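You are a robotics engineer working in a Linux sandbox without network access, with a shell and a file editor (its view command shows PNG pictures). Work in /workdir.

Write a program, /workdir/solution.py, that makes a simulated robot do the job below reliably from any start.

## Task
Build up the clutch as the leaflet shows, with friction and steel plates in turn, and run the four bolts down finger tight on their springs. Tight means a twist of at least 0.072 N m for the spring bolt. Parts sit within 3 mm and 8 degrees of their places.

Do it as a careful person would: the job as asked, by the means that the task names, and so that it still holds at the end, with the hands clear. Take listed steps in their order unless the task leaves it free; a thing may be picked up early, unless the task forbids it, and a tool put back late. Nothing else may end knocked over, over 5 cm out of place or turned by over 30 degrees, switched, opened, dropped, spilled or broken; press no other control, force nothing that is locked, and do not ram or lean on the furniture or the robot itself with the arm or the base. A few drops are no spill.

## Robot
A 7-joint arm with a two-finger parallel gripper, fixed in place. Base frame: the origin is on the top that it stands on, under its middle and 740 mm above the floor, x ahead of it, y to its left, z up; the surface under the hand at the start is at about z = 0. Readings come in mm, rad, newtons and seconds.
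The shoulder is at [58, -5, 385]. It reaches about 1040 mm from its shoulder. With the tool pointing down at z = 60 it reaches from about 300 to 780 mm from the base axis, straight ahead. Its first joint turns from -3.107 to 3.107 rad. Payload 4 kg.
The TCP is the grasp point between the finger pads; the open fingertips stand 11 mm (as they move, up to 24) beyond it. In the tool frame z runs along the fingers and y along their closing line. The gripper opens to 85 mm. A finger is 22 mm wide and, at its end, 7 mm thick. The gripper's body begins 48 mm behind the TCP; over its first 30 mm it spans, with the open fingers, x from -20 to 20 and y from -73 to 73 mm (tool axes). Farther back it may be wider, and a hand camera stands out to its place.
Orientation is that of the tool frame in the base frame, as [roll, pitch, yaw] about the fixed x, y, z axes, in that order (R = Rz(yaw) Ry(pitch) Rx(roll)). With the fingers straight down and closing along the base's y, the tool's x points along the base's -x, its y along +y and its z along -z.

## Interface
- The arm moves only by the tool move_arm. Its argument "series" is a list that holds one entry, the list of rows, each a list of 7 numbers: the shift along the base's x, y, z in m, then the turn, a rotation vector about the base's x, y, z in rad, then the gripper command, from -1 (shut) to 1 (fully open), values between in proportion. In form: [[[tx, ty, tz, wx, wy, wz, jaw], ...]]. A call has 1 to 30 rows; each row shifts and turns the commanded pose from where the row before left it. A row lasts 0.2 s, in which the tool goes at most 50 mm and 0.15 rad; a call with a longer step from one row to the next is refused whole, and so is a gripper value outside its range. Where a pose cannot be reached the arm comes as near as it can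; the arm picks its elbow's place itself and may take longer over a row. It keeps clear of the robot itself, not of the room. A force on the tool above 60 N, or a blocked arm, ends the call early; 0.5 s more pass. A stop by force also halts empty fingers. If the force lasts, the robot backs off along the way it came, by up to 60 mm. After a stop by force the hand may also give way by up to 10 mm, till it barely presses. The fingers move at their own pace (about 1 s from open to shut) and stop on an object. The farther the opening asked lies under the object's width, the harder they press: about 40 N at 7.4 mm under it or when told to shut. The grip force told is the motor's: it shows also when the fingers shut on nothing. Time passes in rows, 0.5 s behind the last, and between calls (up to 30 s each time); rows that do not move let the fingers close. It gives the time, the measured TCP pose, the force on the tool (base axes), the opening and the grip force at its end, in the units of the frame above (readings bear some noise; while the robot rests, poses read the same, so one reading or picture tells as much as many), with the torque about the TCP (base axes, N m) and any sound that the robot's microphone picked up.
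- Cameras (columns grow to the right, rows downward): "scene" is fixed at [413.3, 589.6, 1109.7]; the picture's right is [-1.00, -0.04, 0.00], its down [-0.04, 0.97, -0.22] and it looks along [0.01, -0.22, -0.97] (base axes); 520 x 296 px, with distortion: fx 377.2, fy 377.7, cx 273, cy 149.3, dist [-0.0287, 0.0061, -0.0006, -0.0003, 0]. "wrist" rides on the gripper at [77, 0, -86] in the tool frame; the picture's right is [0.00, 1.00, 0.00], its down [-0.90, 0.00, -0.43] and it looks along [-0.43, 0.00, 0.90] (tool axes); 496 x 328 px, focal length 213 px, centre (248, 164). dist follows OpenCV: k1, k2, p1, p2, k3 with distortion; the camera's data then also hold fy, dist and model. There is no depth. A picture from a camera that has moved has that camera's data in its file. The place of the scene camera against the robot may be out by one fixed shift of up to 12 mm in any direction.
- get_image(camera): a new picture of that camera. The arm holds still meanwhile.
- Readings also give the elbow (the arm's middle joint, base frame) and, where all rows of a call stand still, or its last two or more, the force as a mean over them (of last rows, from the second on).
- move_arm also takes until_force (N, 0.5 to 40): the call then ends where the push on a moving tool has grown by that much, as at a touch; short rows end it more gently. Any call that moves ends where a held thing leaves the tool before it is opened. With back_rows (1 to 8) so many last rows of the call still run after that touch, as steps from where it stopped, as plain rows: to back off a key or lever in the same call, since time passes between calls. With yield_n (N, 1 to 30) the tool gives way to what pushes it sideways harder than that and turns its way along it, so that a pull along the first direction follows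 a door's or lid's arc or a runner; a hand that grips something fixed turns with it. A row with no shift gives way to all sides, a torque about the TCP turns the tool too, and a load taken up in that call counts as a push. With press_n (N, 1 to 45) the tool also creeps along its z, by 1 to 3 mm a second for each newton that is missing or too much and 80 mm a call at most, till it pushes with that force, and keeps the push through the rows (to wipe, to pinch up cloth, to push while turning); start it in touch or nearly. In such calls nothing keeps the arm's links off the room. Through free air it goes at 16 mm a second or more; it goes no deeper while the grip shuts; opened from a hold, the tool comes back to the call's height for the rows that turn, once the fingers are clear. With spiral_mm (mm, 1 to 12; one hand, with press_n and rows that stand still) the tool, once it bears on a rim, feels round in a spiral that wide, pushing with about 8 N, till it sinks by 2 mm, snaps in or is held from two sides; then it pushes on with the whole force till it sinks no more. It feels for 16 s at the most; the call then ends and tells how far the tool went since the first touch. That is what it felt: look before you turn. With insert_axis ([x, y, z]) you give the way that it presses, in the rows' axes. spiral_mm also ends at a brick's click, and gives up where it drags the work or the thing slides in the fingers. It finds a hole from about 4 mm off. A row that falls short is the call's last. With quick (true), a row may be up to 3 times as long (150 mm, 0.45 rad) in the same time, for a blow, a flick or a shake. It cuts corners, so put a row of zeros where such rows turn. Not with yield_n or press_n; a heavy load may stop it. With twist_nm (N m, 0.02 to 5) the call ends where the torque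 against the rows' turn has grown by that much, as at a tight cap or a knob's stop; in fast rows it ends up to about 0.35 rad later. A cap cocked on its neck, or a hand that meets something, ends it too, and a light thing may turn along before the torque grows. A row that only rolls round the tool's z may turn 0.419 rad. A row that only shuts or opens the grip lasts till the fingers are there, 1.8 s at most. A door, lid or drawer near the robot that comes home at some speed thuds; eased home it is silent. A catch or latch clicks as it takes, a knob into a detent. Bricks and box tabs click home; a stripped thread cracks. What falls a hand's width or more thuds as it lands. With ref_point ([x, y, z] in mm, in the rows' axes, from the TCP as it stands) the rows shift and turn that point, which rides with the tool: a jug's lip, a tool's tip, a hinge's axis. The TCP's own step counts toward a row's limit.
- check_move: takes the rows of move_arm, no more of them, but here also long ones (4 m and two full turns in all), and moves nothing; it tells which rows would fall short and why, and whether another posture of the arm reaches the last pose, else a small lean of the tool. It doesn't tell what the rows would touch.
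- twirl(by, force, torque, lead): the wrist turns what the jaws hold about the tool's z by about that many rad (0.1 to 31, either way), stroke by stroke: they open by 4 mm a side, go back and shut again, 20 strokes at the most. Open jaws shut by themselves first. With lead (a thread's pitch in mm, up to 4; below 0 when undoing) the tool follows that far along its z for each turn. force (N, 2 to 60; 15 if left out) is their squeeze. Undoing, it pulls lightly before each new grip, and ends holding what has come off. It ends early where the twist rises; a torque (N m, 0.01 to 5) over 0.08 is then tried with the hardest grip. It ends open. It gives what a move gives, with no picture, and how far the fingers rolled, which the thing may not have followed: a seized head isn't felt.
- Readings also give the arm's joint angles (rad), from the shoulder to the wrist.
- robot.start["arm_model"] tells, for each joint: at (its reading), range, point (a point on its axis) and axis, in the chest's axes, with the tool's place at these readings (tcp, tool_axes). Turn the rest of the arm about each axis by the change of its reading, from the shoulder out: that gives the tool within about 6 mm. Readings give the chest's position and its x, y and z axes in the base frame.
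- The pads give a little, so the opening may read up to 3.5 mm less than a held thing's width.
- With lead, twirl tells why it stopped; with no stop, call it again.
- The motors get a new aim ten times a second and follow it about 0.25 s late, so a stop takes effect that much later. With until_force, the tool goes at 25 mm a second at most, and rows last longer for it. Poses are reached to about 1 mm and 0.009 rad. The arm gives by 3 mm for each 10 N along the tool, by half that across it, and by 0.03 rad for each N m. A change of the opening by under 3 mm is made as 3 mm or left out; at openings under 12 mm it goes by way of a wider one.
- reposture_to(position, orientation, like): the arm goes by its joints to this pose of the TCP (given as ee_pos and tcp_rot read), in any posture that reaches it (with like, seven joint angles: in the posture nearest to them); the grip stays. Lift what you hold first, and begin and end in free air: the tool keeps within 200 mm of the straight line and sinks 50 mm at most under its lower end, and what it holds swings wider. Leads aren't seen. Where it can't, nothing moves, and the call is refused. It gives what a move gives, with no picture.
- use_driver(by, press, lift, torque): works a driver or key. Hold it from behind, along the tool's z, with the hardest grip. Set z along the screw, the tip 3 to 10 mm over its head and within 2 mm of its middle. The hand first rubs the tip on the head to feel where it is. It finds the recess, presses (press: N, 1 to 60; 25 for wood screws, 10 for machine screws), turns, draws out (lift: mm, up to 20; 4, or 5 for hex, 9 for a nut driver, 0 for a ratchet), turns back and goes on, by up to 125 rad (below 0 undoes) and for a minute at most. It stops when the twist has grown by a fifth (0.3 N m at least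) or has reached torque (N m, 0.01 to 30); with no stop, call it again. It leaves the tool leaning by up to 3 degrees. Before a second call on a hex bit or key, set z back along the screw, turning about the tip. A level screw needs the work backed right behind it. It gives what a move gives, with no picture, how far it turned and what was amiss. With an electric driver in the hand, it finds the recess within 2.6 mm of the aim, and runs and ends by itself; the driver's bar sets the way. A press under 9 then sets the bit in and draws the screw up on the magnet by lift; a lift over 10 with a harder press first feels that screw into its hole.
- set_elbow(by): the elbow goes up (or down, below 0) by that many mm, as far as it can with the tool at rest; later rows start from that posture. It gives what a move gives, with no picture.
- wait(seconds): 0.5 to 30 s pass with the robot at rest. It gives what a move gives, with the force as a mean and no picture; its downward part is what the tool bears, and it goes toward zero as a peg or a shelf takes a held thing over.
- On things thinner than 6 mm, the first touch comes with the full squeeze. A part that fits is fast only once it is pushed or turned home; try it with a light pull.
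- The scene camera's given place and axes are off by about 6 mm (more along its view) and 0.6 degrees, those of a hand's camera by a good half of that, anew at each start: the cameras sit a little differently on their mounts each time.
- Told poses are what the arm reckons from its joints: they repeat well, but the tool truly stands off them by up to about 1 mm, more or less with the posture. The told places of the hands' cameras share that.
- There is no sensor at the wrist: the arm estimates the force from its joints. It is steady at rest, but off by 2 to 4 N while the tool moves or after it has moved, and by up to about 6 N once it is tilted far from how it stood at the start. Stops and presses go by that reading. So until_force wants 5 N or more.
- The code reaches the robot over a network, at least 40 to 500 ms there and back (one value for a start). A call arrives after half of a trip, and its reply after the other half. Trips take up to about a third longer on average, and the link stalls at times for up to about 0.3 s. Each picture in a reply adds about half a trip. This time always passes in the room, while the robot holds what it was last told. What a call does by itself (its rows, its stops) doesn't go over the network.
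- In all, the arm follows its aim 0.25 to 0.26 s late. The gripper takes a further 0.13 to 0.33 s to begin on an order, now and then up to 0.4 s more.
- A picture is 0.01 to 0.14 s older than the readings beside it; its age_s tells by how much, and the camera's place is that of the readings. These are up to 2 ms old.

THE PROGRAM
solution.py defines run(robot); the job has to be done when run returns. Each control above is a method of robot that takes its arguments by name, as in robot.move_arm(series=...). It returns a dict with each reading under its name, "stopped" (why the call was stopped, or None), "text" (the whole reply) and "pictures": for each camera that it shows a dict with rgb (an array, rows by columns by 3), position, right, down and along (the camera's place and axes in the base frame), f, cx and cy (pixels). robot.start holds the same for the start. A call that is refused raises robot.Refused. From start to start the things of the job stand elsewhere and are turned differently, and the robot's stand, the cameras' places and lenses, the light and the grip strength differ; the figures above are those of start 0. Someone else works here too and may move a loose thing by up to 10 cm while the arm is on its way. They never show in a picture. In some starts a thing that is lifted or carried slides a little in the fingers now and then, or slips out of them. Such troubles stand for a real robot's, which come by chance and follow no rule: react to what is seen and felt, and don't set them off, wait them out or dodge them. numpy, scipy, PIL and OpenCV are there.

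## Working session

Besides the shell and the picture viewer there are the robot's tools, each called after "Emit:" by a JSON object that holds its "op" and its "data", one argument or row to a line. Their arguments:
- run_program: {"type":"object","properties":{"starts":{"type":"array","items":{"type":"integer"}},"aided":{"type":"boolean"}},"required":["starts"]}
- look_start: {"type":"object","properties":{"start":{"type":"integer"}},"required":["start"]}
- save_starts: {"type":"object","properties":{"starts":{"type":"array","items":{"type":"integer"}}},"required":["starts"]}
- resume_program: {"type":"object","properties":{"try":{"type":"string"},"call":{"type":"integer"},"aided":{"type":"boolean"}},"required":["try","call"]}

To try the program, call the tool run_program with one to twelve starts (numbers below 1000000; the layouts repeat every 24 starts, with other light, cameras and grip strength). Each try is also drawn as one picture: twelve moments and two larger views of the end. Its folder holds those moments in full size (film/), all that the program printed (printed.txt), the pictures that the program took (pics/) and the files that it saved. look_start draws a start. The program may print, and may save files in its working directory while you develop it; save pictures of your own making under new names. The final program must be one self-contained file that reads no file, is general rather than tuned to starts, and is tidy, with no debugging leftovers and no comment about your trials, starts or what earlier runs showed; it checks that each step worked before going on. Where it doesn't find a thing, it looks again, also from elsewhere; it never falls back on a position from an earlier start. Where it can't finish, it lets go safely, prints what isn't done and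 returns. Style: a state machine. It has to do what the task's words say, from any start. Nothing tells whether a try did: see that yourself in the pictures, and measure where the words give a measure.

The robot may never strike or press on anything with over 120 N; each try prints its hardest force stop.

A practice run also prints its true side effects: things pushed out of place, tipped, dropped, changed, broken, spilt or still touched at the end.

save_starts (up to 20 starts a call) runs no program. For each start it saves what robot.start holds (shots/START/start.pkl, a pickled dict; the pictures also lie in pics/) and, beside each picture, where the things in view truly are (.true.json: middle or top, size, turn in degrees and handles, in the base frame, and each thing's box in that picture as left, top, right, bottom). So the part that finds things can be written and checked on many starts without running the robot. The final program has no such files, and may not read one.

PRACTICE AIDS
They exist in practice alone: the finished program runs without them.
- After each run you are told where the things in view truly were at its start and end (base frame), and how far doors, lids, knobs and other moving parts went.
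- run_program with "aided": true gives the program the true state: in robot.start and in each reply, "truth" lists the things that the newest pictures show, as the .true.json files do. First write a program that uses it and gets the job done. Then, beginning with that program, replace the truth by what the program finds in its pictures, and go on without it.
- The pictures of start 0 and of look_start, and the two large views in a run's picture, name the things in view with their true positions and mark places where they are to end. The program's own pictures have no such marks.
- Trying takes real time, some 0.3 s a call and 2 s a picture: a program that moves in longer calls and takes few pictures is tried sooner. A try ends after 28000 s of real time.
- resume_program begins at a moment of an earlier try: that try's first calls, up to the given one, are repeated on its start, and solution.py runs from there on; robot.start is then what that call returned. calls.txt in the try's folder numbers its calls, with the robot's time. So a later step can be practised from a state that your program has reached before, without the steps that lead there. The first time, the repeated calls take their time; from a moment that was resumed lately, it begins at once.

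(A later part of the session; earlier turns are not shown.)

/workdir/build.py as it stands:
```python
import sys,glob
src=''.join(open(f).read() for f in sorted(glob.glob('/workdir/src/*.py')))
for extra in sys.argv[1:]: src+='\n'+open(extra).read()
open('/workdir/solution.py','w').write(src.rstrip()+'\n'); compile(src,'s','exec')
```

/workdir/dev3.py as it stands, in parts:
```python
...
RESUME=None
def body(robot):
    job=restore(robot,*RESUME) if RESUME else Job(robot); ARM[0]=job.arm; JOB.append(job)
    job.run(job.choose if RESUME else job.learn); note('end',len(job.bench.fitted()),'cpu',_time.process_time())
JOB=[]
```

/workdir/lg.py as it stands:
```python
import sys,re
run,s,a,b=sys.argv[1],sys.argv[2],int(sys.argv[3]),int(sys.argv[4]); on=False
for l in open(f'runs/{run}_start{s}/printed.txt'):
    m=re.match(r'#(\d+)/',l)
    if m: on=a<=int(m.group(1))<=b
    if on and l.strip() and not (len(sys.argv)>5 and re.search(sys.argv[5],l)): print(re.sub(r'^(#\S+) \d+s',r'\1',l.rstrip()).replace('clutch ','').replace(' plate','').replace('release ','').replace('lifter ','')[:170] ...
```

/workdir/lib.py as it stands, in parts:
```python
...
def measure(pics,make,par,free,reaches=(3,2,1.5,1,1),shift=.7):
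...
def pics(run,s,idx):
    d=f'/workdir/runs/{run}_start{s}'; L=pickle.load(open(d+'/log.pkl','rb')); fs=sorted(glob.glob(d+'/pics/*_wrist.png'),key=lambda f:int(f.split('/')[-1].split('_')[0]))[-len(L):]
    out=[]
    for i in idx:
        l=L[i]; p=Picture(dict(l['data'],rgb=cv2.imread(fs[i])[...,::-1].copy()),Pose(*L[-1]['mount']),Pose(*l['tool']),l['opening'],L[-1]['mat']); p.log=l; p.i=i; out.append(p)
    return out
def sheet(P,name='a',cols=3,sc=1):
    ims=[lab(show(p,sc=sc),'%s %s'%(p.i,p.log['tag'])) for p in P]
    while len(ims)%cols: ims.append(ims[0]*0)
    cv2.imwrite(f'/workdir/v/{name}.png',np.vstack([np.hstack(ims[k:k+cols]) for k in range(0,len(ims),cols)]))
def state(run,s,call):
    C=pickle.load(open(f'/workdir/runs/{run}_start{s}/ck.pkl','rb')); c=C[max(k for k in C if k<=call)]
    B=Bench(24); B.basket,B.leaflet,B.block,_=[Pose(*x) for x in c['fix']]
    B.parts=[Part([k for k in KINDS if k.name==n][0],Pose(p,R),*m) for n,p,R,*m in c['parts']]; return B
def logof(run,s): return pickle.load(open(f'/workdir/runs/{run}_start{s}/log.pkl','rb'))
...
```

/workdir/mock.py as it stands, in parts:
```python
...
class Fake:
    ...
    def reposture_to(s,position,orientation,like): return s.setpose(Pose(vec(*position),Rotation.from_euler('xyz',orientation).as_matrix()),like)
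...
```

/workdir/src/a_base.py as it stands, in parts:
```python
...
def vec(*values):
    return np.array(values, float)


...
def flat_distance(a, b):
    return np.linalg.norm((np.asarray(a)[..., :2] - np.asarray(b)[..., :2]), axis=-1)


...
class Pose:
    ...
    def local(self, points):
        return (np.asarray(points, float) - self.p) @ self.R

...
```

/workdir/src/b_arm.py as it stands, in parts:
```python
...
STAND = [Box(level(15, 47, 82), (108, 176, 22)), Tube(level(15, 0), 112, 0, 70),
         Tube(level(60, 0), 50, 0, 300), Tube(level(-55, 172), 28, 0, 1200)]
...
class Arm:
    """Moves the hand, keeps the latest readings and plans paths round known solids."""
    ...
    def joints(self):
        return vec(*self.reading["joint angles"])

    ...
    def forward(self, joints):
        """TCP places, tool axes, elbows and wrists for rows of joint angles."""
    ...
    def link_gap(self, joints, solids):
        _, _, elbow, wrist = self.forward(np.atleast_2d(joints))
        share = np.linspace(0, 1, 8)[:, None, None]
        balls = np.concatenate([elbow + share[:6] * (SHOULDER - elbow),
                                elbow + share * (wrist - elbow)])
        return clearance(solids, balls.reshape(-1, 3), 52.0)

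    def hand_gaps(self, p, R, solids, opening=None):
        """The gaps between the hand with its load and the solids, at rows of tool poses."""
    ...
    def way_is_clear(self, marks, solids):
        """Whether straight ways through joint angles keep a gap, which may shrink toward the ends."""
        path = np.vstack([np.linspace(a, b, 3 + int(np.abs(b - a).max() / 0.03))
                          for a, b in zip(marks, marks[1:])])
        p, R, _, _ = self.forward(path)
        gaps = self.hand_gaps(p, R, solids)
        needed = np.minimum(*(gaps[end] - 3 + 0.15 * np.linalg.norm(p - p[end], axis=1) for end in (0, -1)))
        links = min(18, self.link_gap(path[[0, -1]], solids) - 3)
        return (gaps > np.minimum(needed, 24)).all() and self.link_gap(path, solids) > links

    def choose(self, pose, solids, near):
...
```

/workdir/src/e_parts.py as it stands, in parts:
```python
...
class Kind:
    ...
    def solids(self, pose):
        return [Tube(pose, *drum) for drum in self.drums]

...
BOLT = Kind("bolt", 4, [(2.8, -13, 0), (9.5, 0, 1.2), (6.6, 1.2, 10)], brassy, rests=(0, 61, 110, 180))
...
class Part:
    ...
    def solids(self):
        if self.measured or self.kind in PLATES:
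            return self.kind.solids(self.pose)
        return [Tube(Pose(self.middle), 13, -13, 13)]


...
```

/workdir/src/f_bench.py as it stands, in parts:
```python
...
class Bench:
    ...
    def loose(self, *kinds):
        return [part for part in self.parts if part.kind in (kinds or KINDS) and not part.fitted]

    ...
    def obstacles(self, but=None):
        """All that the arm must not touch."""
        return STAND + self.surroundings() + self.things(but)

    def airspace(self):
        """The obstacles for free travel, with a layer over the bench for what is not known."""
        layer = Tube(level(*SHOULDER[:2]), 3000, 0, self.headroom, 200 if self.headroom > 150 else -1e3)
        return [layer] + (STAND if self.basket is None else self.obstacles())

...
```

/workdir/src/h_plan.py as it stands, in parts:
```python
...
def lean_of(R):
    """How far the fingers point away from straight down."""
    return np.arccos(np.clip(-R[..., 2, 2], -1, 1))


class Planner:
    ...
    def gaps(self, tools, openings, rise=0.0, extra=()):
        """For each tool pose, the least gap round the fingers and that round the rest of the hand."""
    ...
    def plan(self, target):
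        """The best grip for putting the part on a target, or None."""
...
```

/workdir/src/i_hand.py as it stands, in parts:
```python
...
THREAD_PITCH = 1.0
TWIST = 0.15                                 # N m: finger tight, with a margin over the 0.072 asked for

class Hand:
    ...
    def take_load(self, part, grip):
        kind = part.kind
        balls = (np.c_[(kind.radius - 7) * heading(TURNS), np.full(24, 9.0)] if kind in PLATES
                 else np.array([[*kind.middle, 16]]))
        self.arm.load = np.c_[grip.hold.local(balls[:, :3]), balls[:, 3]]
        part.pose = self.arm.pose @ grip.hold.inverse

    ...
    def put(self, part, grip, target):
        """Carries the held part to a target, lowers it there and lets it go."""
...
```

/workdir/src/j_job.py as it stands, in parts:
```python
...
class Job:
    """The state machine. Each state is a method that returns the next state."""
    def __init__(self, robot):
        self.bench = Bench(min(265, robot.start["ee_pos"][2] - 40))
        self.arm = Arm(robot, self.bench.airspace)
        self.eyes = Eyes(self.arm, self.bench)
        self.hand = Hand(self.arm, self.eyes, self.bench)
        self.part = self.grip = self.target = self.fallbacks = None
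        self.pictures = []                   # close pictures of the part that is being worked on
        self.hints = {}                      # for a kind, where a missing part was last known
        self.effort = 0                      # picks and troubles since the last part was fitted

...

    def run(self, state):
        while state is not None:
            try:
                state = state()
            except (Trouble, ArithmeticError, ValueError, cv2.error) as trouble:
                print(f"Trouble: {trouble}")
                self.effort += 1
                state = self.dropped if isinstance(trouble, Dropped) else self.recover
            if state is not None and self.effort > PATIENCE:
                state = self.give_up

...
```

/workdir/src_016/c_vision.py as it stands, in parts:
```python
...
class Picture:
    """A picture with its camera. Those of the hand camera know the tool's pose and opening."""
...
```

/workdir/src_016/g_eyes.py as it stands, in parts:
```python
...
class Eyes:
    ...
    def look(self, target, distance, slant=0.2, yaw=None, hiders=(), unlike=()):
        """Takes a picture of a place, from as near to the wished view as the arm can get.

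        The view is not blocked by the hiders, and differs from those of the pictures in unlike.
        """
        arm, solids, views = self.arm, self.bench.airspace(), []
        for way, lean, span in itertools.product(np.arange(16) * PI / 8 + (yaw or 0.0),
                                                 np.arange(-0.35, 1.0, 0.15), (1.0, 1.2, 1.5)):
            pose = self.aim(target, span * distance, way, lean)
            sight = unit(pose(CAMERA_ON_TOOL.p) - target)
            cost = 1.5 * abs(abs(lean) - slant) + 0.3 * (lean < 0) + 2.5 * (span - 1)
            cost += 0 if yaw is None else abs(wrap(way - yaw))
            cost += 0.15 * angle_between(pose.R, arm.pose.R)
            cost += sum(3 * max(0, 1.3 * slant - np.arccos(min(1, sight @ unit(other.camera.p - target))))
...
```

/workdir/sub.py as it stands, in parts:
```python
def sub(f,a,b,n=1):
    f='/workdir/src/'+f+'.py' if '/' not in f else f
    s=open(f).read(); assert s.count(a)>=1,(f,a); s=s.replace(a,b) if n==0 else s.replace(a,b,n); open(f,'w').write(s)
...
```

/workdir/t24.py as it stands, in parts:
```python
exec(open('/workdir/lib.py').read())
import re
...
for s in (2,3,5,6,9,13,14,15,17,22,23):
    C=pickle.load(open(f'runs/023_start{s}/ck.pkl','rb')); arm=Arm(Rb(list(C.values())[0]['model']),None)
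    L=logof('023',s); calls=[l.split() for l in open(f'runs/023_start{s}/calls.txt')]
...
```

View /workdir/v/a.png

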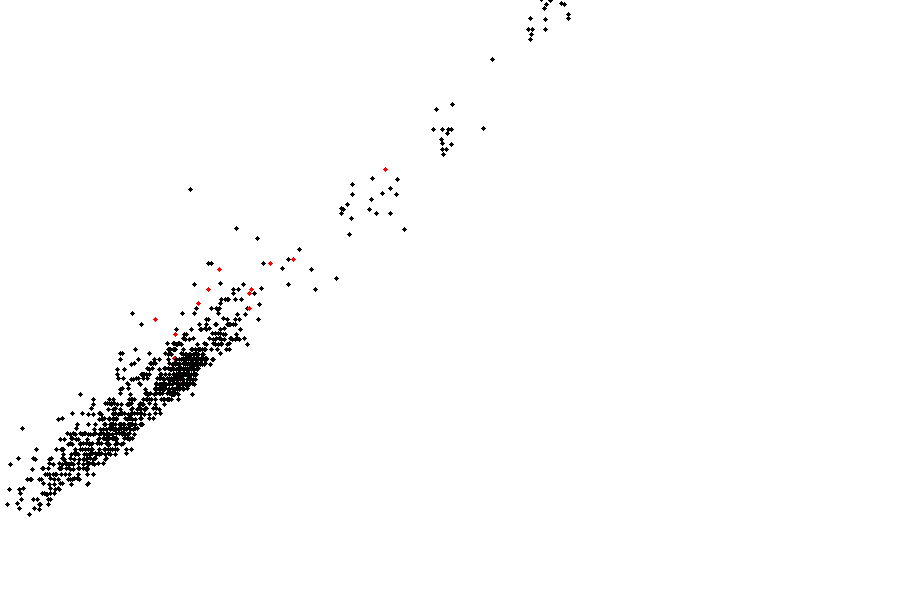

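```bash
cd /workdir && python - <<'E'
import pickle,numpy as np
np.set_printoptions(suppress=True,linewidth=200)
A,R=pickle.load(open('/workdir/rp.pkl','rb'))
for s,i,a,b,t,f in A:
    if a[5]*b[5]<0 or t>2.3+3.1*np.abs(b-a).max()+1.3: print(s,i,'%.1fs'%t,np.round(f).astype(int),a.round(2),b.round(2),'dq %.2f'%np.abs(b-a).max())
print()
for s,i,a,b,t,f in R[:22]: print(s,i,a,b)
E
```

```text
2 13 19.4s [114 109   0 135   5   5 536   9] [-1.59  0.17  0.04  2.07 -0.1   0.94  2.08] [-0.6   1.07  0.02  0.98  0.05  1.13  0.98] dq 1.11
2 42 4.3s [ 61  61   2 103  39  39  52  26] [-0.55  1.14 -0.02  0.84 -0.02  0.93  0.17] [-0.6   0.98 -0.    1.66  0.63 -0.2  -0.46] dq 1.13
3 13 16.8s [ 16  16   0 143   5   5 170   9] [-0.65  0.2  -0.02  2.04 -0.08  0.96  2.26] [-0.3   0.55 -0.    2.2   0.2   0.37  1.68] dq 0.59
3 90 6.2s [26 19 13 85 30 30 24 93] [-0.33  0.78 -0.    2.33 -1.21  0.52 -0.05] [-0.12  0.73 -0.49  2.34 -1.75 -0.34 -1.62] dq 1.57
5 13 17.8s [ 14  11   0 143   5   5 160   8] [ 0.43  0.22  0.    2.   -0.09  0.95  1.98] [ 0.41  0.56 -0.01  2.19  0.19  0.38  1.75] dq 0.57
6 13 20.6s [100 100   0 135   5   5 504  22] [ 0.42  0.21 -0.02  2.02 -0.09  0.94  1.96] [ 1.04  1.28  0.02  0.49 -0.08  1.33  0.95] dq 1.53
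6 172 6.7s [13 12 12 76 21 21  8 90] [ 1.28  0.77 -0.04  2.21 -1.27  0.36 -0.46] [ 1.34  0.8  -0.48  2.26 -1.44 -0.44 -2.15] dq 1.69
9 13 19.2s [117 114   0 144   4   4 586   8] [ 0.9   0.2   0.02  2.03 -0.03  0.84  0.31] [-0.38  0.82  0.01  1.52  0.09  0.8   1.5 ] dq 1.28
9 217 6.2s [ 70  66   0 173  24  21   9  90] [ 0.28  0.6  -0.03  1.93  0.41  0.64  1.33] [ 0.07  0.5  -0.02  2.27  1.71 -0.1   1.72] dq 1.30
13 14 17.5s [ 15  14   0 144   5   5 184   9] [ 0.41  0.13 -0.1   2.13 -0.09  0.92  1.9 ] [ 0.78  0.6  -0.    2.07  0.16  0.48  1.43] dq 0.47
13 213 4.8s [28 27  6 83 13 13 12 90] [ 1.22  0.74  0.02  2.13 -0.56  0.41 -0.67] [ 0.95  0.78 -0.5   2.36 -1.09 -0.32 -1.76] dq 1.09
14 13 19.7s [149 148   0 140  13  13 652  48] [ 0.55  0.21 -0.04  2.02 -0.05  0.85  0.62] [-0.28  1.31 -0.01  0.43  0.19  1.27  2.19] dq 1.59
15 13 18.2s [ 20  19   0 141   5   5 155   9] [-0.07  0.15 -0.05  2.1  -0.08  0.93  2.03] [0.11 0.5  0.   2.4  0.29 0.24 1.58] dq 0.69
15 54 6.1s [53 49 18 88 39 39 71 41] [ 1.14  1.31 -0.05  0.43  0.07  1.34 -0.38] [ 1.1   0.95  0.    1.74  0.21 -0.23 -0.15] dq 1.56
15 140 6.8s [131 120   5  86  21  21  30 106] [ 0.63  0.76 -0.51  2.37 -1.85 -0.43 -0.18] [ 0.81  0.77  0.    2.07 -0.02  0.67 -0.01] dq 1.83
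15 217 8.6s [118 115  16  70  21  21   9  82] [ 1.62  0.74 -0.02  2.19  1.82 -0.09  1.8 ] [ 1.44  0.86 -0.01  1.86 -0.51  0.68 -0.61] dq 2.41
17 13 20.0s [ 21  20   0 140   5   5 204  91] [ 0.13  0.17 -0.01  2.08 -0.1   0.89  1.5 ] [-0.18  0.5   0.    2.41  0.03  0.3   0.15] dq 1.34
17 46 5.8s [58 54 17 86 39 39 71 34] [ 1.11  1.32 -0.03  0.4   0.02  1.34  0.06] [ 1.08  0.96 -0.    1.72  0.26 -0.22 -0.18] dq 1.56
22 13 17.9s [ 12  11   0 132   4   4 178   8] [ 0.91  0.21  0.03  2.02 -0.04  0.84  0.32] [ 0.99  0.7  -0.    1.87  0.02  0.64  0.16] dq 0.50
22 122 6.6s [20 18 17 69 21 21 10 90] [-0.77  0.79  0.01  1.96 -0.45  0.51 -0.78] [-1.1   0.84 -0.5   2.37 -0.56 -0.41 -2.15] dq 1.37
22 194 5.6s [ 51  47   4 106  23  21   9  90] [ 0.19  0.79  0.    1.8  -0.38  0.63 -1.05] [-0.06  0.78 -0.51  2.21 -1.06 -0.34 -1.9 ] dq 0.97
22 232 5.9s [ 66  66   0 173  26  21   4  90] [ 0.38  0.57 -0.04  2.09  0.84  0.5   1.19] [-0.02  0.52  0.02  2.2   2.08 -0.32  1.82] dq 1.24
22 238 8.2s [ 34  33   0 147  13  13 306  48] [-0.26  0.95 -0.01  0.7  -0.07  1.48  1.44] [ 0.08  0.77 -0.01  1.66  0.09  0.93  0.25] dq 1.19
22 240 6.2s [103 102   0 147  25  21   5 135] [-0.16  0.78  0.02  1.69 -0.41  0.92 -0.71] [ 0.21  0.6   0.03  2.21 -1.68 -0.18 -2.02] dq 1.30
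22 247 5.3s [ 81  77   0 166  27  21   8  95] [ 0.46  0.56  0.6   2.32  1.45 -0.34  1.72] [0.18 0.62 0.   1.9  0.35 0.68 1.11] dq 1.10
23 13 17.5s [ 15  14   0 144   5   5 189   8] [ 0.13  0.17 -0.    2.07 -0.1   0.9   1.5 ] [0.5  0.63 0.   1.99 0.11 0.56 0.98] dq 0.52

2 #466 [ 0.41  0.71 -0.01  2.09  0.72  0.41  1.  ] [-0.59  0.67  0.01  2.19  2.11 -0.21 -0.18]
2 #480 [-2.38  1.07 -1.19  2.29  0.33  0.61  1.56] [-0.19  0.83  0.    1.77 -0.36  0.84 -0.52]
2 #504 [-0.14  0.81  0.03  2.01 -0.05  0.49 -0.04] [ 0.42  0.88  0.    1.97 -1.82 -0.7   0.46]
2 #535 [ 0.25  0.8   0.47  1.95 -1.19  0.41 -0.48] [ 0.15  0.86  0.25  2.13 -1.63 -0.16 -0.29]
2 #849 [ 0.04  0.8   0.01  2.33 -2.14 -0.81  0.02] [-0.18  0.57  0.66  2.31 -0.61  0.5  -1.78]
2 #933 [ 0.32  0.95  0.    1.74 -0.9   0.13 -0.14] [ 0.54  0.85  0.    2.2  -1.7  -0.69  0.15]
3 #859 [ 0.8   0.88 -0.    1.76  0.29  0.59  0.88] [ 0.34  0.98  0.    2.06  1.87 -0.71 -0.15]
3 #892 [-0.58  0.61  0.06  2.27  2.12 -0.94 -0.29] [0.15 0.73 0.03 1.89 1.21 0.08 0.13]
3 #919 [ 0.07  0.67 -0.04  1.93  1.13  0.09  0.26] [-0.63  0.65  0.    2.27  2.11 -0.91 -0.26]
5 #25 [ 1.43  0.94  0.    0.72 -0.07  1.52  2.11] [ 1.55  0.41  0.    1.72 -0.09  1.05  2.03]
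5 #505 [ 1.54  0.92 -0.44  1.84  0.78  0.72  0.19] [ 1.2   0.84  0.    2.25  1.47 -0.68 -0.06]
5 #537 [ 0.83  0.81 -0.48  1.98  0.93  0.27  0.33] [ 0.44  0.92  0.    2.23  1.64 -0.81  0.02]
5 #654 [ 1.59  0.8  -0.1   2.16 -1.86 -0.33  0.64] [ 0.46  1.09  0.    1.73 -0.84  1.18 -0.29]
5 #760 [ 1.54  0.78 -0.5   2.08 -1.98 -0.66  0.67] [ 1.    0.93 -0.25  1.91 -1.4   0.25  0.18]
5 #874 [ 0.82  0.8  -0.48  2.    0.94  0.26  0.34] [ 0.45  0.91  0.    2.22  1.65 -0.79 -0.01]
6 #25 [ 1.43  0.96 -0.01  0.67 -0.06  1.55  2.11] [ 1.56  0.42  0.    1.7  -0.08  1.05  2.02]
6 #447 [ 1.    0.84 -0.02  1.89  0.16  0.48  0.55] [ 1.16  0.91  0.    2.12  1.58 -0.76 -0.18]
6 #453 [ 1.04  0.64 -0.01  1.96 -0.08  0.38  1.12] [ 1.16  0.8   0.    2.13  1.68 -0.77 -0.32]
6 #486 [ 0.82  0.77 -0.5   1.89  1.05  0.34  0.23] [ 0.45  0.8   0.    2.24  1.74 -0.82 -0.13]
6 #597 [ 1.54  0.85 -0.52  1.87 -2.14 -0.78  0.7 ] [ 1.17  0.86  0.    1.83 -1.44  0.37  0.04]
6 #701 [ 1.36  0.83 -0.51  1.94 -2.   -0.69  0.94] [ 0.92  0.95 -0.24  1.84 -1.44  0.25  0.33]
6 #795 [ 1.58  0.88 -0.48  2.02  0.99  0.64  0.21] [ 1.21  0.85  0.    2.15  1.59 -0.67 -0.23]
```

```bash
cd /workdir && python - <<'E'
import pickle,numpy as np
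A,R=pickle.load(open('/workdir/rp.pkl','rb'))
sel=[(a,b) for s,i,a,b,t,f in R if a[5]*b[5]<0]
sel=sel[::3]
src='PAIRS=%r\n'%[(a.round(2).tolist(),b.round(2).tolist()) for a,b in sel]
src+='''
def body(robot):
    arm=Arm(robot,None); ARM[0]=arm
    def go(q,tag=None):
        p,R,_,_=arm.forward(q[None]); t=arm.reading['time']; q0=arm.joints
        try: arm.reading=robot.reposture_to(position=p[0].tolist(),like=q.tolist(),orientation=Rotation.from_matrix(R[0]).as_euler('xyz').tolist())
        except robot.Refused as e:
            print(tag,'refused',q0.round(2),q.round(2),str(e)[:200]); return False
        d=np.abs(arm.joints-q).max()
        if tag or d>0.12: print(tag,'%.1fs'%(arm.reading['time']-t),'dq %.2f'%np.abs(q-q0).max(),'err %.2f'%d,(q0.round(2),q.round(2),arm.joints.round(2)) if d>0.12 else '',p[0].round(),arm.stopped)
        return d<0.3
    def steps(q,size):
        a=arm.joints; n=int(np.ceil(np.abs(q-a).max()/size))
        return [go(x) for x in np.linspace(a,q,n+1)[1:]]
    for k,(a,b) in enumerate(PAIRS):
        a,b=vec(*a),vec(*b); m=(a[0]+b[0])/2
        for q in (a,b): q[0]-=m; q[1]-=0.6
        print('--',k,a,b,'minz',arm.forward(np.linspace(arm.joints,a,20))[0][:,2].min().round())
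        if not go(a,'to a'): print('steps',steps(a,0.4))
        if not go(b,'direct'): print('steps',steps(b,0.4))
    print(arm.reading['text'])
'''
open('/workdir/x5.py','w').write(src); print(len(sel))
E
python build.py devbase.py x5.py
```

```text
15
```

Emit:
{"op": "run_program", "data": {
  "starts": [0],
  "aided": true
}}

```text
start 0: the program ran to its end; ended at 195 s after 57 calls; force stops 8, the hardest at 296 N; side effects: none; picture: runs/024_start0/film.png
truly, at the start (base frame, mm): friction plate middle [780.0, 346.0, 14.0], turned -158.0 degrees; steel plate middle [193.0, 429.0, 13.0], turned -176.0 degrees; friction plate middle [624.0, 348.0, 14.0], turned -158.0 degrees; steel plate middle [46.0, 447.0, 18.0], turned -155.0 degrees; friction plate middle [778.0, 190.0, 14.0], turned -158.0 degrees; steel plate middle [173.0, 274.0, 13.0], turned -132.0 degrees; friction plate middle [622.0, 192.0, 14.0], turned -158.0 degrees; clutch pressure plate middle [18.0, 405.0, 21.0], turned 125.0 degrees; release bearing middle [292.0, 399.0, 24.0], turned -175.0 degrees; lifter pin middle [512.0, 299.0, 12.0], turned -117.0 degrees; clutch spring middle [475.0, 414.0, 34.0], turned -175.0 degrees; clutch spring middle [429.0, 410.0, 34.0], turned -175.0 degrees; clutch spring middle [383.0, 406.0, 34.0], turned -175.0 degrees; clutch spring middle [338.0, 402.0, 34.0], turned -175.0 degrees; spring bolt middle [581.0, 543.0, 10.0], turned -14.0 degrees; spring bolt middle [402.0, 103.0, 10.0], turned -148.0 degrees
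truly, at the end (base frame, mm): friction plate middle [780.0, 346.0, 14.0], turned -158.0 degrees; steel plate middle [193.0, 429.0, 13.0], turned -176.0 degrees; friction plate middle [624.0, 348.0, 14.0], turned -158.0 degrees; steel plate middle [46.0, 447.0, 18.0], turned -155.0 degrees; friction plate middle [778.0, 190.0, 14.0], turned -158.0 degrees; steel plate middle [173.0, 274.0, 13.0], turned -132.0 degrees; friction plate middle [622.0, 192.0, 14.0], turned -158.0 degrees; clutch pressure plate middle [18.0, 405.0, 21.0], turned 125.0 degrees; release bearing middle [292.0, 399.0, 24.0], turned -175.0 degrees; lifter pin middle [512.0, 299.0, 12.0], turned -117.0 degrees; clutch spring middle [475.0, 414.0, 34.0], turned -175.0 degrees; clutch spring middle [429.0, 410.0, 34.0], turned -175.0 degrees; clutch spring middle [383.0, 406.0, 34.0], turned -175.0 degrees; clutch spring middle [338.0, 402.0, 34.0], turned -175.0 degrees; spring bolt middle [581.0, 543.0, 10.0], turned -14.0 degrees; spring bolt middle [402.0, 103.0, 10.0], turned -148.0 degrees
```

```bash
cd /workdir && grep -v '^\s*$' runs/024_start0/printed.txt | sed 's/np.float64//g; s/array//g; s/  */ /g' | cut -c1-260
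```

```text
-- 0 [ 0.5 0.11 -0.01 2.09 0.72 0.41 1. ] [-0.5 0.07 0.01 2.19 2.11 -0.21 -0.18] minz 300.0
to a 5.2s dq 1.56 err 0.07 [514. 162. 376.] 
direct 4.2s dq 1.36 err 0.39 (([ 0.44, 0.11, -0.08, 2.09, 0.75, 0.41, 0.98]), ([-0.5 , 0.07, 0.01, 2.19, 2.11, -0.21, -0.18]), ([-0.11, 0.09, 0.1 , 2.22, 1.93, 0.03, -0.04])) [ 511. -187. 386.] the force on the tool passed its limit at 60 N (the readings are f
None 1.4s dq 0.39 err 0.47 (([-0.11, 0.09, 0.1 , 2.22, 1.93, 0.03, -0.04]), ([-0.5 , 0.07, 0.01, 2.19, 2.11, -0.21, -0.18]), ([-0.03, 0.1 , 0.14, 2.24, 1.95, 0.11, -0.05])) [ 511. -187. 386.] the force on the tool passed its limit at 63 N (the readings are fro
steps [np.False_]
-- 1 [ 0.11 0.2 0.01 2.33 -2.14 -0.81 0.02] [-0.11 -0.03 0.66 2.31 -0.61 0.5 -1.78] minz 296.0
to a 12.6s dq 4.09 err 0.11 [ 365. -158. 296.] 
direct 2.5s dq 1.79 err 1.34 (([ 0.13, 0.19, -0.03, 2.33, -2.11, -0.7 , 0.01]), ([-0.11, -0.03, 0.66, 2.31, -0.61, 0.5 , -1.78]), ([ 0.15, 0.2 , 0.01, 2.37, -1.92, -0.59, -0.44])) [ 381. -186. 331.] the arm was blocked (hand on something outside); the commande
None 1.9s dq 0.34 err 0.15 (([ 0.15, 0.2 , 0.01, 2.37, -1.92, -0.59, -0.44]), ([ 0.08, 0.14, 0.18, 2.36, -1.59, -0.32, -0.77]), ([ 0.12, 0.14, 0.07, 2.4 , -1.47, -0.44, -0.92])) [ 474. -136. 316.] 
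None 1.8s dq 0.39 err 0.13 (([ 0.12, 0.14, 0.07, 2.4 , -1.47, -0.44, -0.92]), ([ 0.02, 0.09, 0.34, 2.34, -1.26, -0.05, -1.11]), ([ 0.07, 0.05, 0.21, 2.38, -1.32, -0.11, -1.1 ])) [ 485. -154. 338.] 
None 1.5s dq 0.39 err 0.17 (([ 0.07, 0.05, 0.21, 2.38, -1.32, -0.11, -1.1 ]), ([-0.05, 0.03, 0.5 , 2.33, -0.94, 0.23, -1.44]), ([ 0.07, 0.03, 0.33, 2.37, -1.1 , 0.1 , -1.31])) [ 454. -170. 342.] the arm was blocked; the commanded pose is now the measured one
None 1.7s dq 0.49 err 0.32 (([ 0.07, 0.03, 0.33, 2.37, -1.1 , 0.1 , -1.31]), ([-0.11, -0.03, 0.66, 2.31, -0.61, 0.5 , -1.78]), ([ 0.04, -0. , 0.34, 2.35, -0.65, 0.21, -1.74])) [ 381. -186. 331.] the force on the tool passed its limit at 75 N (the readings are 
steps [np.True_, np.True_, np.True_, np.False_]
-- 2 [-0.365 0.01 0.06 2.27 2.12 -0.94 -0.29 ] [0.365 0.13 0.03 1.89 1.21 0.08 0.13 ] minz 335.0
to a 3.4s dq 2.77 err 2.95 (([ 0.04, -0. , 0.34, 2.35, -0.65, 0.21, -1.74]), ([-0.36, 0.01, 0.06, 2.27, 2.12, -0.94, -0.29]), ([ 0.53, 0.32, 0.58, 2.57, -0.83, -0.33, -1.38])) [419. 73. 383.] the force on the tool passed its limit at 296 N (the readings are fr
None 4.0s dq 0.37 err 0.17 (([ 0.53, 0.32, 0.58, 2.57, -0.83, -0.33, -1.38]), ([ 0.42, 0.28, 0.52, 2.53, -0.46, -0.4 , -1.24]), ([ 0.37, 0.31, 0.38, 2.55, -0.63, -0.51, -1.15])) [ 476. -100. 278.] 
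None 1.9s dq 0.37 err 0.18 (([-0.16, 0.04, 0.22, 2.31, 1.75, -0.87, -0.42]), ([-0.36, 0.01, 0.06, 2.27, 2.12, -0.94, -0.29]), ([-0.19, 0. , 0.24, 2.28, 2.12, -0.94, -0.28])) [419. 73. 383.] 
steps [np.True_, np.True_, np.True_, np.True_, np.True_, np.True_, np.True_, np.True_]
direct 3.7s dq 1.02 err 0.10 [645. 181. 524.] 
-- 3 [ 0.195 0.21 -0.48 1.98 0.93 0.27 0.33 ] [-0.195 0.32 0. 2.23 1.64 -0.81 0.02 ] minz 408.0
to a 2.1s dq 0.45 err 0.02 [535. 289. 408.] 
direct 3.9s dq 1.07 err 0.03 [510. 140. 337.] 
-- 4 [ 0.185 0.2 -0.48 2. 0.94 0.26 0.34 ] [-0.185 0.31 0. 2.22 1.65 -0.79 -0.01 ] minz 337.0
to a 3.8s dq 1.06 err 0.01 [532. 283. 405.] 
direct 3.8s dq 1.05 err 0.03 [513. 139. 340.] 
-- 5 [ 0.185 0.17 -0.5 1.89 1.05 0.34 0.23 ] [-0.185 0.2 0. 2.24 1.74 -0.82 -0.13 ] minz 340.0
to a 4.1s dq 1.12 err 0.01 [567. 287. 475.] 
direct 4.1s dq 1.15 err 0.03 [488. 148. 371.] 
-- 6 [ 0.185 0.28 -0.48 2.02 0.99 0.64 0.21 ] [-0.185 0.25 0. 2.15 1.59 -0.67 -0.23 ] minz 335.0
to a 4.9s dq 1.45 err 0.01 [519. 163. 335.] 
direct 4.6s dq 1.31 err 0.05 [565. 102. 379.] 
-- 7 [ 0.3 0.24 -0.04 1.89 0.07 0.42 0.87] [-0.3 0.35 0. 2.17 1.55 -0.85 -0.01] minz 370.0
to a 5.9s dq 1.52 err 0.04 [571. 172. 370.] 
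direct 5.8s dq 1.45 err 0.01 [559. 90. 361.] 
-- 8 [ 0.175 0.21 -0.49 1.98 -2.05 -0.7 0.76 ] [-0.175 0.19 -0. 1.96 -1.34 0.35 0.03 ] minz 362.0
to a 11.1s dq 3.60 err 0.01 [546. 151. 397.] 
direct 3.8s dq 1.05 err 0.03 [642. 3. 447.] 
-- 9 [ 0.28 0.26 0.03 2.09 -1.62 -0.64 0.31] [-0.28 0.24 0. 1.66 -0.23 0.8 -0.66] minz 391.0
to a 3.7s dq 0.98 err 0.03 [592. -53. 391.] 
direct 5.2s dq 1.44 err 0.14 (([ 0.25, 0.26, 0. , 2.09, -1.61, -0.64, 0.31]), ([-0.28, 0.24, 0. , 1.66, -0.23, 0.8 , -0.66]), ([-0.14, 0.26, 0.02, 1.64, -0.1 , 0.81, -0.75])) [585. -97. 418.] 
-- 10 [ 0.05 0.28 -0.48 2.03 -2. -0.6 0.59] [-0.05 0.38 -0.24 1.8 -1.27 0.24 0.1 ] minz 348.0
to a 7.7s dq 1.90 err 0.01 [557. 104. 348.] 
direct 3.2s dq 0.84 err 0.01 [684. 179. 420.] 
-- 11 [ 0.24 0.17 -0.52 2.16 -1.83 -0.63 0.66] [-0.24 0.13 -0. 2.13 -1.16 0.41 0.09] minz 373.0
to a 3.2s dq 0.88 err 0.03 [502. 176. 373.] 
direct 3.8s dq 1.03 err 0.03 [558. -5. 384.] 
-- 12 [-0.2 0.03 0. 2.34 2.24 -0.9 -0.2 ] [ 0.2 0.03 -0.62 2.05 1.34 0.36 0.27] minz 337.0
to a 4.6s dq 3.40 err 2.34 (([-0.27, 0.13, -0.03, 2.13, -1.16, 0.41, 0.1 ]), ([-0.2 , 0.03, 0. , 2.34, 2.24, -0.9 , -0.2 ]), ([-0.04, 0.1 , 0.15, 2.26, -0.1 , 0.05, -0.04])) [351. 136. 337.] the arm was blocked (hand on something outside); the commanded pose i
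None 2.4s dq 0.39 err 0.15 (([-0.04, 0.1 , 0.15, 2.26, -0.1 , 0.05, -0.04]), ([-0.06, 0.09, 0.12, 2.28, 0.29, -0.11, -0.06]), ([ 0.06, 0.08, 0.25, 2.3 , 0.14, -0.11, 0.06])) [551. -81. 381.] 
None 1.9s dq 0.40 err 0.13 (([-0.19, 0.08, -0.01, 2.28, 0.67, -0.26, -0.07]), ([-0.12, 0.07, 0.07, 2.3 , 1.07, -0.42, -0.12]), ([-0.24, 0.07, -0.06, 2.3 , 1.06, -0.41, -0.11])) [562. 18. 420.] 
steps [np.True_, np.True_, np.True_, np.True_, np.True_, np.True_]
direct 4.4s dq 1.26 err 0.07 [492. 309. 490.] 
-- 13 [0.3 0.23 0. 1.95 0.18 0.52 0.39] [-0.3 0.25 0. 2.21 1.67 -0.69 -0.14] minz 337.0
to a 4.1s dq 1.14 err 0.05 [534. 119. 337.] 
direct 5.1s dq 1.46 err 0.04 [536. 59. 351.] 
-- 14 [ 0.06 0.34 -0. 1.96 -2.11 -0.89 0.3 ] [-0.06 0.3 0. 1.8 -1.05 0.02 0.16] minz 350.0
to a 3.6s dq 3.78 err 3.02 (([-0.27, 0.25, 0.04, 2.21, 1.67, -0.7 , -0.14]), ([ 0.06, 0.34, -0. , 1.96, -2.11, -0.89, 0.3 ]), ([-0.07, 0.2 , 0.17, 2.17, 0.91, -0.05, 0.62])) [ 509. -179. 350.] the force on the tool passed its limit at 98 N (the readings are fr
None 1.8s dq 0.34 err 0.15 (([ 0.04, 0.26, 0.15, 2.09, -0.26, -0.37, 0.52]), ([-0. , 0.27, 0.08, 2.07, -0.6 , -0.47, 0.46]), ([ 0.15, 0.28, 0.17, 2.05, -0.71, -0.47, 0.57])) [ 670. -128. 466.] 
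None 2.0s dq 0.26 err 0.20 (([ 0.15, 0.28, 0.17, 2.05, -0.71, -0.47, 0.57]), ([ 0.01, 0.29, 0.06, 2.04, -0.98, -0.57, 0.42]), ([ 0.18, 0.3 , 0.09, 1.97, -1.16, -0.63, 0.62])) [ 655. -166. 465.] the force on the tool passed its limit at 60 N (the readings are f
None 1.5s dq 0.24 err 0.17 (([ 0.18, 0.3 , 0.09, 1.97, -1.16, -0.63, 0.62]), ([ 0.03, 0.31, 0.04, 2.01, -1.35, -0.68, 0.38]), ([ 0.17, 0.3 , 0.06, 1.95, -1.41, -0.65, 0.55])) [ 620. -195. 441.] the force on the tool passed its limit at 60 N (the readings are f
None 2.0s dq 0.32 err 0.12 (([ 0.17, 0.3 , 0.06, 1.95, -1.41, -0.65, 0.55]), ([ 0.04, 0.32, 0.02, 1.99, -1.73, -0.78, 0.34]), ([ 0.17, 0.38, -0.02, 1.9 , -1.8 , -0.88, 0.4 ])) [ 570. -203. 400.] the force on the tool passed its limit at 62 N (the readings are 
steps [np.True_, np.True_, np.True_, np.True_, np.True_, np.True_, np.True_, np.True_]
direct 3.7s dq 0.98 err 0.09 [721. -33. 469.] 
time: 194.7
ee_pos: [720.9, -32.6, 469.8]
tcp_rot: [-2.225, -0.564, -1.225]
contact_force: [0.6, 0.3, 1.7]
moment: [0.06, 0.14, -0.01]
grip_width: 74.5
grasp_force: 0.0
joint angles: [0.002, 0.298, 0.073, 1.799, -1.145, 0.037, 0.243]
elbow: [183.9, -5.0, 787.0]
chest position: [0.2, -0.2, 384.7]
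chest axes: [[1.0, 0.0, 0.0], [0.0, 1.0, 0.0], [0.0, 0.0, 1.0]]
hardest press of base, trunk or arm so far: 42 N
stops so far: 12, the hardest at 296 N
```

View /workdir/runs/024_start0/film.png

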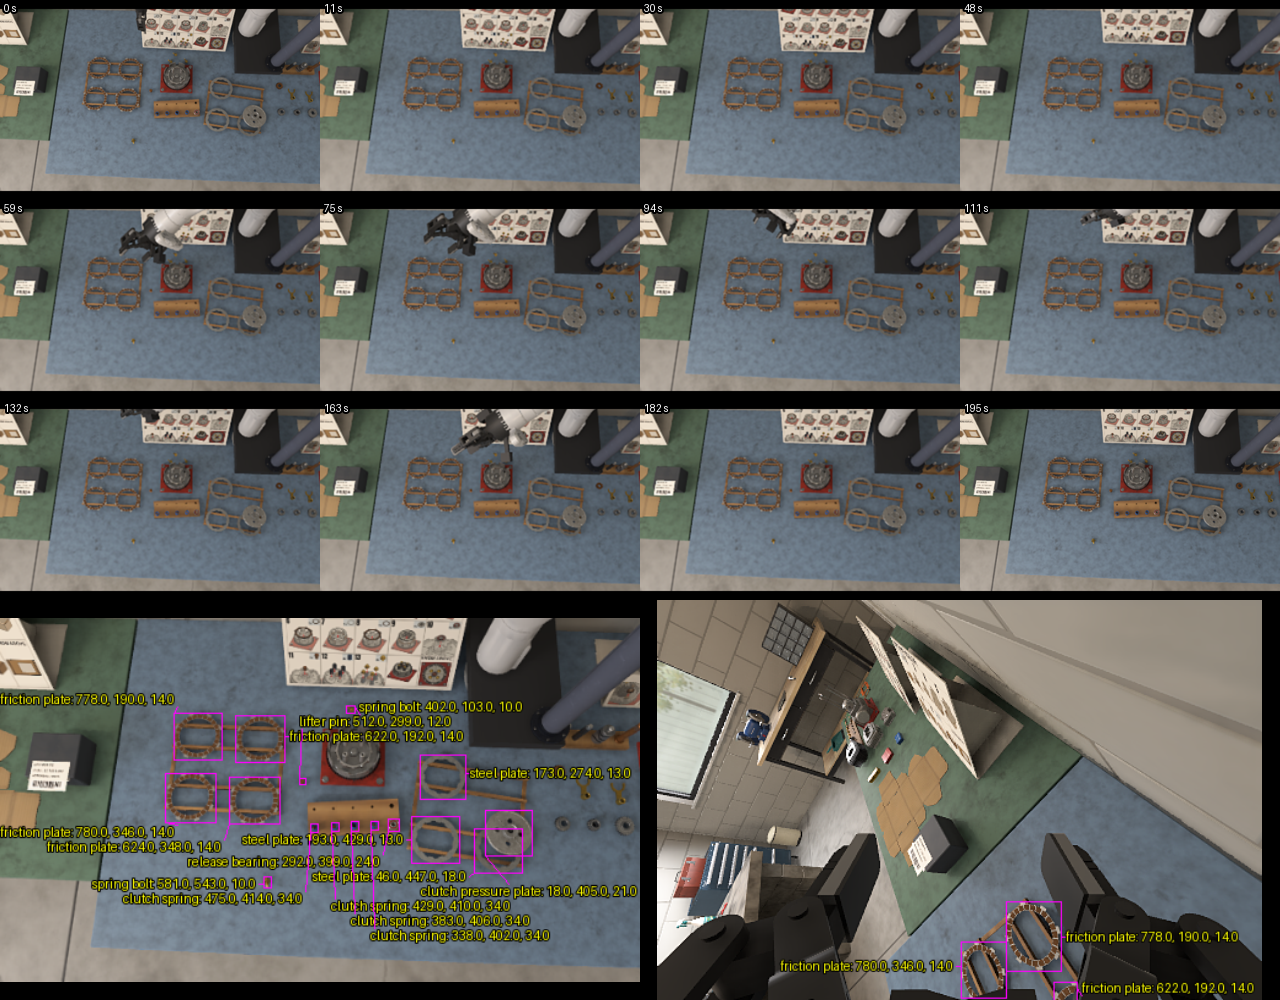

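```bash
cd /workdir
cat > t25.py <<'E'
exec(open('/workdir/lib.py').read())
import sys
class Fake:
    class Refused(Exception): pass
    def __init__(s,st): s.start=st
def setr(arm,l):
    arm.reading=dict(ee_pos=l['tool'][0],tcp_rot=Rotation.from_matrix(l['tool'][1]).as_euler('xyz'),grip_width=l['opening'],stopped=None); arm.reading['joint angles']=l['q']
def replay(s,insp,held):
    L=logof('023',s); B=state('023',s,L[insp[0]]['call']); C=pickle.load(open(f'runs/023_start{s}/ck.pkl','rb')); c=C[max(k for k in C if k<=L[insp[0]]['call'])]
    job=Job(Fake(c['model'])); job.bench.__dict__.update(B.__dict__); B=job.bench; arm=job.arm
    B.overview=[Picture(dict(rgb=rgb,position=p,right=R[:,0],down=R[:,1],along=R[:,2],f=f[0],cx=cc[0],cy=cc[1]),Pose(*c['fix'][3]),Pose(tp,tR),o,c['mat']) for rgb,p,R,f,cc,tp,tR,o in pickle.load(open(f'runs/023_start{s}/ov.pkl','rb'))]
    P=pics('023',s,insp); setr(arm,L[insp[-1]])
    part=job.part=min(B.loose(BOLT),key=lambda p:flat_distance(p.middle,L[held]['tool'][0])); print(B.measure(part,P),B.basket.local(part.middle)); job.pictures=P; job.plan()
    setr(arm,L[held]); job.hand.take_load(part,job.grip)
    def follow(a,b,pose):
        p,R,_,_=arm.forward(np.linspace(a,b,9)); print('piece',a.round(2),b.round(2),np.abs(b-a).max().round(2)); print(np.c_[B.basket.local(p),np.degrees(lean_of(R)),arm.hand_gaps(p,R,B.airspace())].round().T); return True
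    arm.follow=follow; arm.settle=lambda *a:1/0
    try: job.hand.put(part,job.grip,job.target)
    except ZeroDivisionError: pass
replay(22,[115,116],118)
replay(23,[152,153],155)
E
python t25.py
```

```text
True [91.61409553  1.0549195   8.02424581]
piece [ 0.44  0.79 -0.08  2.21  1.31  0.31  0.57] [ 0.5   0.56 -0.    2.19  0.67  0.4   1.23] 0.67
[[ 96.  92.  90.  88.  87.  88.  89.  92.  95.]
 [  1.   1.   1.   1.   1.   1.   1.   1.   1.]
 [ 72.  82.  93. 103. 113. 122. 132. 141. 150.]
 [ 15.  15.  16.  16.  16.  16.  16.  15.  15.]
 [-18. -15.  -6.   4.  14.  23.  33.  42.  51.]]
piece [ 0.5   0.56 -0.    2.19  0.67  0.4   1.23] [-0.49  0.88 -0.    1.82  0.3   0.65  0.5 ] 0.99
[[  95.   53.   14.  -22.  -53.  -80. -102. -119. -130.]
 [   1.   19.   43.   72.  105.  141.  180.  222.  264.]
 [ 150.  141.  132.  122.  112.  101.   90.   79.   68.]
 [  15.   14.   14.   14.   14.   14.   14.   15.   15.]
 [  51.   22.   12.   23.   49.   41.   31.   19.    8.]]
True [  0.94262472 207.78813931  10.13520295]
piece [ 1.13  0.78  0.02  2.16 -0.7   0.29 -0.74] [ 1.13  0.84  0.    2.26  1.54 -0.68 -0.07] 2.24
[[ -0.  -6.   7.  32.  62.  86.  97.  88.  56.]
 [204. 168. 142. 132. 143. 174. 223. 282. 341.]
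 [ 71.  63.  61.  63.  67.  73.  82.  94. 110.]
 [ 10.   3.   6.  12.  18.  23.  28.  33.  39.]
 [-18.   4.   4.   6.  11.  17.  26.  39.  56.]]
piece [ 1.13  0.84  0.    2.26  1.54 -0.68 -0.07] [ 1.13  0.98  0.    2.23  1.4  -0.69  0.11] 0.17
[[ 56.  57.  57.  57.  57.  57.  57.  57.  56.]
 [341. 341. 341. 341. 341. 341. 341. 341. 341.]
 [110. 105.  99.  94.  88.  83.  77.  71.  66.]
 [ 39.  39.  39.  39.  39.  39.  39.  39.  39.]
 [ 56.  50.  45.  40.  34.  28.  23.  17.  11.]]
```

```bash
cd /workdir && cp -r src src_023 && cat sub.py && cat > p4.py <<'E'
from sub import *
sub('b_arm','''        needed = np.minimum(*(gaps[end] - 3 + 0.15 * np.linalg.norm(p - p[end], axis=1) for end in (0, -1)))
        links = min(18, self.link_gap(path[[0, -1]], solids) - 3)
        return (gaps > np.minimum(needed, 24)).all() and self.link_gap(path, solids) > links
''','''        needed = np.full(len(path), 24.0)
        for end in (0, -1):
            least, away = gaps[end] - 3, np.linalg.norm(p - p[end], axis=1)
            needed = np.minimum(needed, np.maximum(least + 0.15 * away, np.minimum(least + 0.5 * away, 8)))
        links = min(18, self.link_gap(path[[0, -1]], solids) - 3)
        return (gaps > needed).all() and self.link_gap(path, solids) > links
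''')
sub('f_bench','''    def airspace(self):''','''    def airspace(self, but=None):''')
sub('f_bench','''(STAND if self.basket is None else self.obstacles())''','''(STAND if self.basket is None else self.obstacles(but))''')
sub('g_eyes','''arm, solids, views = self.arm, self.bench.airspace(), []''','''arm, solids, views = self.arm, self.arm.solids(), []''')
sub('j_job','''Arm(robot, self.bench.airspace)''','''Arm(robot, self.airspace)''')
sub('j_job','''    def run(self, state):''','''    def airspace(self):
        return self.bench.airspace(None if self.arm.load is None else self.part)

    def run(self, state):''')
sub('i_hand','TWIST = 0.15 ','TWIST = 0.18 ')
E
python p4.py && python t25.py; python lg.py 023 18 205 265 | cut -c1-200
```

```text
def sub(f,a,b,n=1):
    f='/workdir/src/'+f+'.py' if '/' not in f else f
    s=open(f).read(); assert s.count(a)>=1,(f,a); s=s.replace(a,b) if n==0 else s.replace(a,b,n); open(f,'w').write(s)
def between(f,a,b,new):
    f='/workdir/src/'+f+'.py' if '/' not in f else f
    s=open(f).read(); i=s.index(a); j=s.index(b,i) if b else len(s); open(f,'w').write(s[:i]+new+s[j:])
True [91.61409553  1.0549195   8.02424581]
#210/54 seat steel 0.76 1.00 [-0.5 -0.3 0.2 | 0.6 0.0 -0.0]
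#210/54 check steel True False choose
#216/56 measure friction 2 0.67 [403.9 -11.5 13.5] 0.00
#216/56 ===== 6 friction [403.9 -11.5 13.5] tilt 0 2
      T friction [404.4 -11.9 14.0] yaw -147 tilt 0
#216/56 plan basket 0.00 w 11.91 21.91 lean 28.12 [0.0 0.0 21.2] t 5.69
#219/57 hover friction 0.75 [0.1 -0.3 -0.2 | 0.2 -0.0 -0.1]
#222/57 grip 10.90 11.91 [0.2 0.1 1.4 | -0.0 0.0 0.0]
#225/58 hold friction 31 0.16 0.17 [1.9 0.2 -0.5 | -1.8 -9.5 0.5] 8.20
#226/58 !! put ('friction', 6) tcp [352.0 16.5 74.3] w 0.00
Trouble: the part slipped out of the fingers
#236/60 measure friction 2 0.69 [405.1 -25.9 13.5] 0.00
#236/60 ===== 6 friction [405.1 -25.9 13.5] tilt 0 2
      T friction [405.8 -26.0 14.0] yaw -160 tilt 0
#236/60 plan basket 0.00 w 11.91 21.91 lean 28.12 [-0.0 0.0 21.2] t 2.69
#239/61 hover friction 0.81 [0.2 0.1 0.1 | 0.1 -0.1 -0.0]
#244/61 grip 10.90 11.91 [-0.1 0.2 0.1 | 0.3 -0.1 0.2]
#247/62 hold friction 31 0.17 0.23 [-0.1 -0.9 1.8 | -1.8 9.3 1.5] 6.60
#250/62 !! put ('friction', 6) tcp [-23.5 -39.2 146.9] w 0.00
Trouble: the part slipped out of the fingers
#257/64 seat friction 0.37 0.08 [-0.3 0.1 -3.3 | 0.7 0.5 -0.1]
#261/66 seat friction 0.41 0.05 [-0.2 -0.1 -3.0 | 0.2 0.9 0.2]
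#261/66 check friction False False inspect
      T friction [0.6 -0.1 52.0] yaw 135 tilt 0
      T friction [0.6 -0.1 43.0] yaw -180 tilt 0
      T friction [1.3 -0.8 48.0] yaw 135 tilt 0
#265/68 measure friction 2 0.09 [4.8 -8.0 53.3] 4.03Traceback (most recent call last):
  File "/workdir/t25.py", line 20, in <module>
    replay(22,[115,116],118)
    ~~~~~~^^^^^^^^^^^^^^^^^^
  File "/workdir/t25.py", line 18, in replay
    try: job.hand.put(part,job.grip,job.target)
         ~~~~~~~~~~~~^^^^^^^^^^^^^^^^^^^^^^^^^^
  File "/workdir/src/i_hand.py", line 100, in put
    arm.travel((goal @ grip.hold).shifted((clear + 16) * UP))
    ~~~~~~~~~~^^^^^^^^^^^^^^^^^^^^^^^^^^^^^^^^^^^^^^^^^^^^^^^
  File "/workdir/src/b_arm.py", line 218, in travel
    raise NoWay("no clear way to a pose")
NoWay: no clear way to a pose
```

```bash
cd /workdir && python - <<'E'
exec(open('/workdir/lib.py').read())
P=pics('023',18,[57,58,59,61,62,63,64,67,70,91,92,93]); sheet(P)
E
```

```text
(no output)
```

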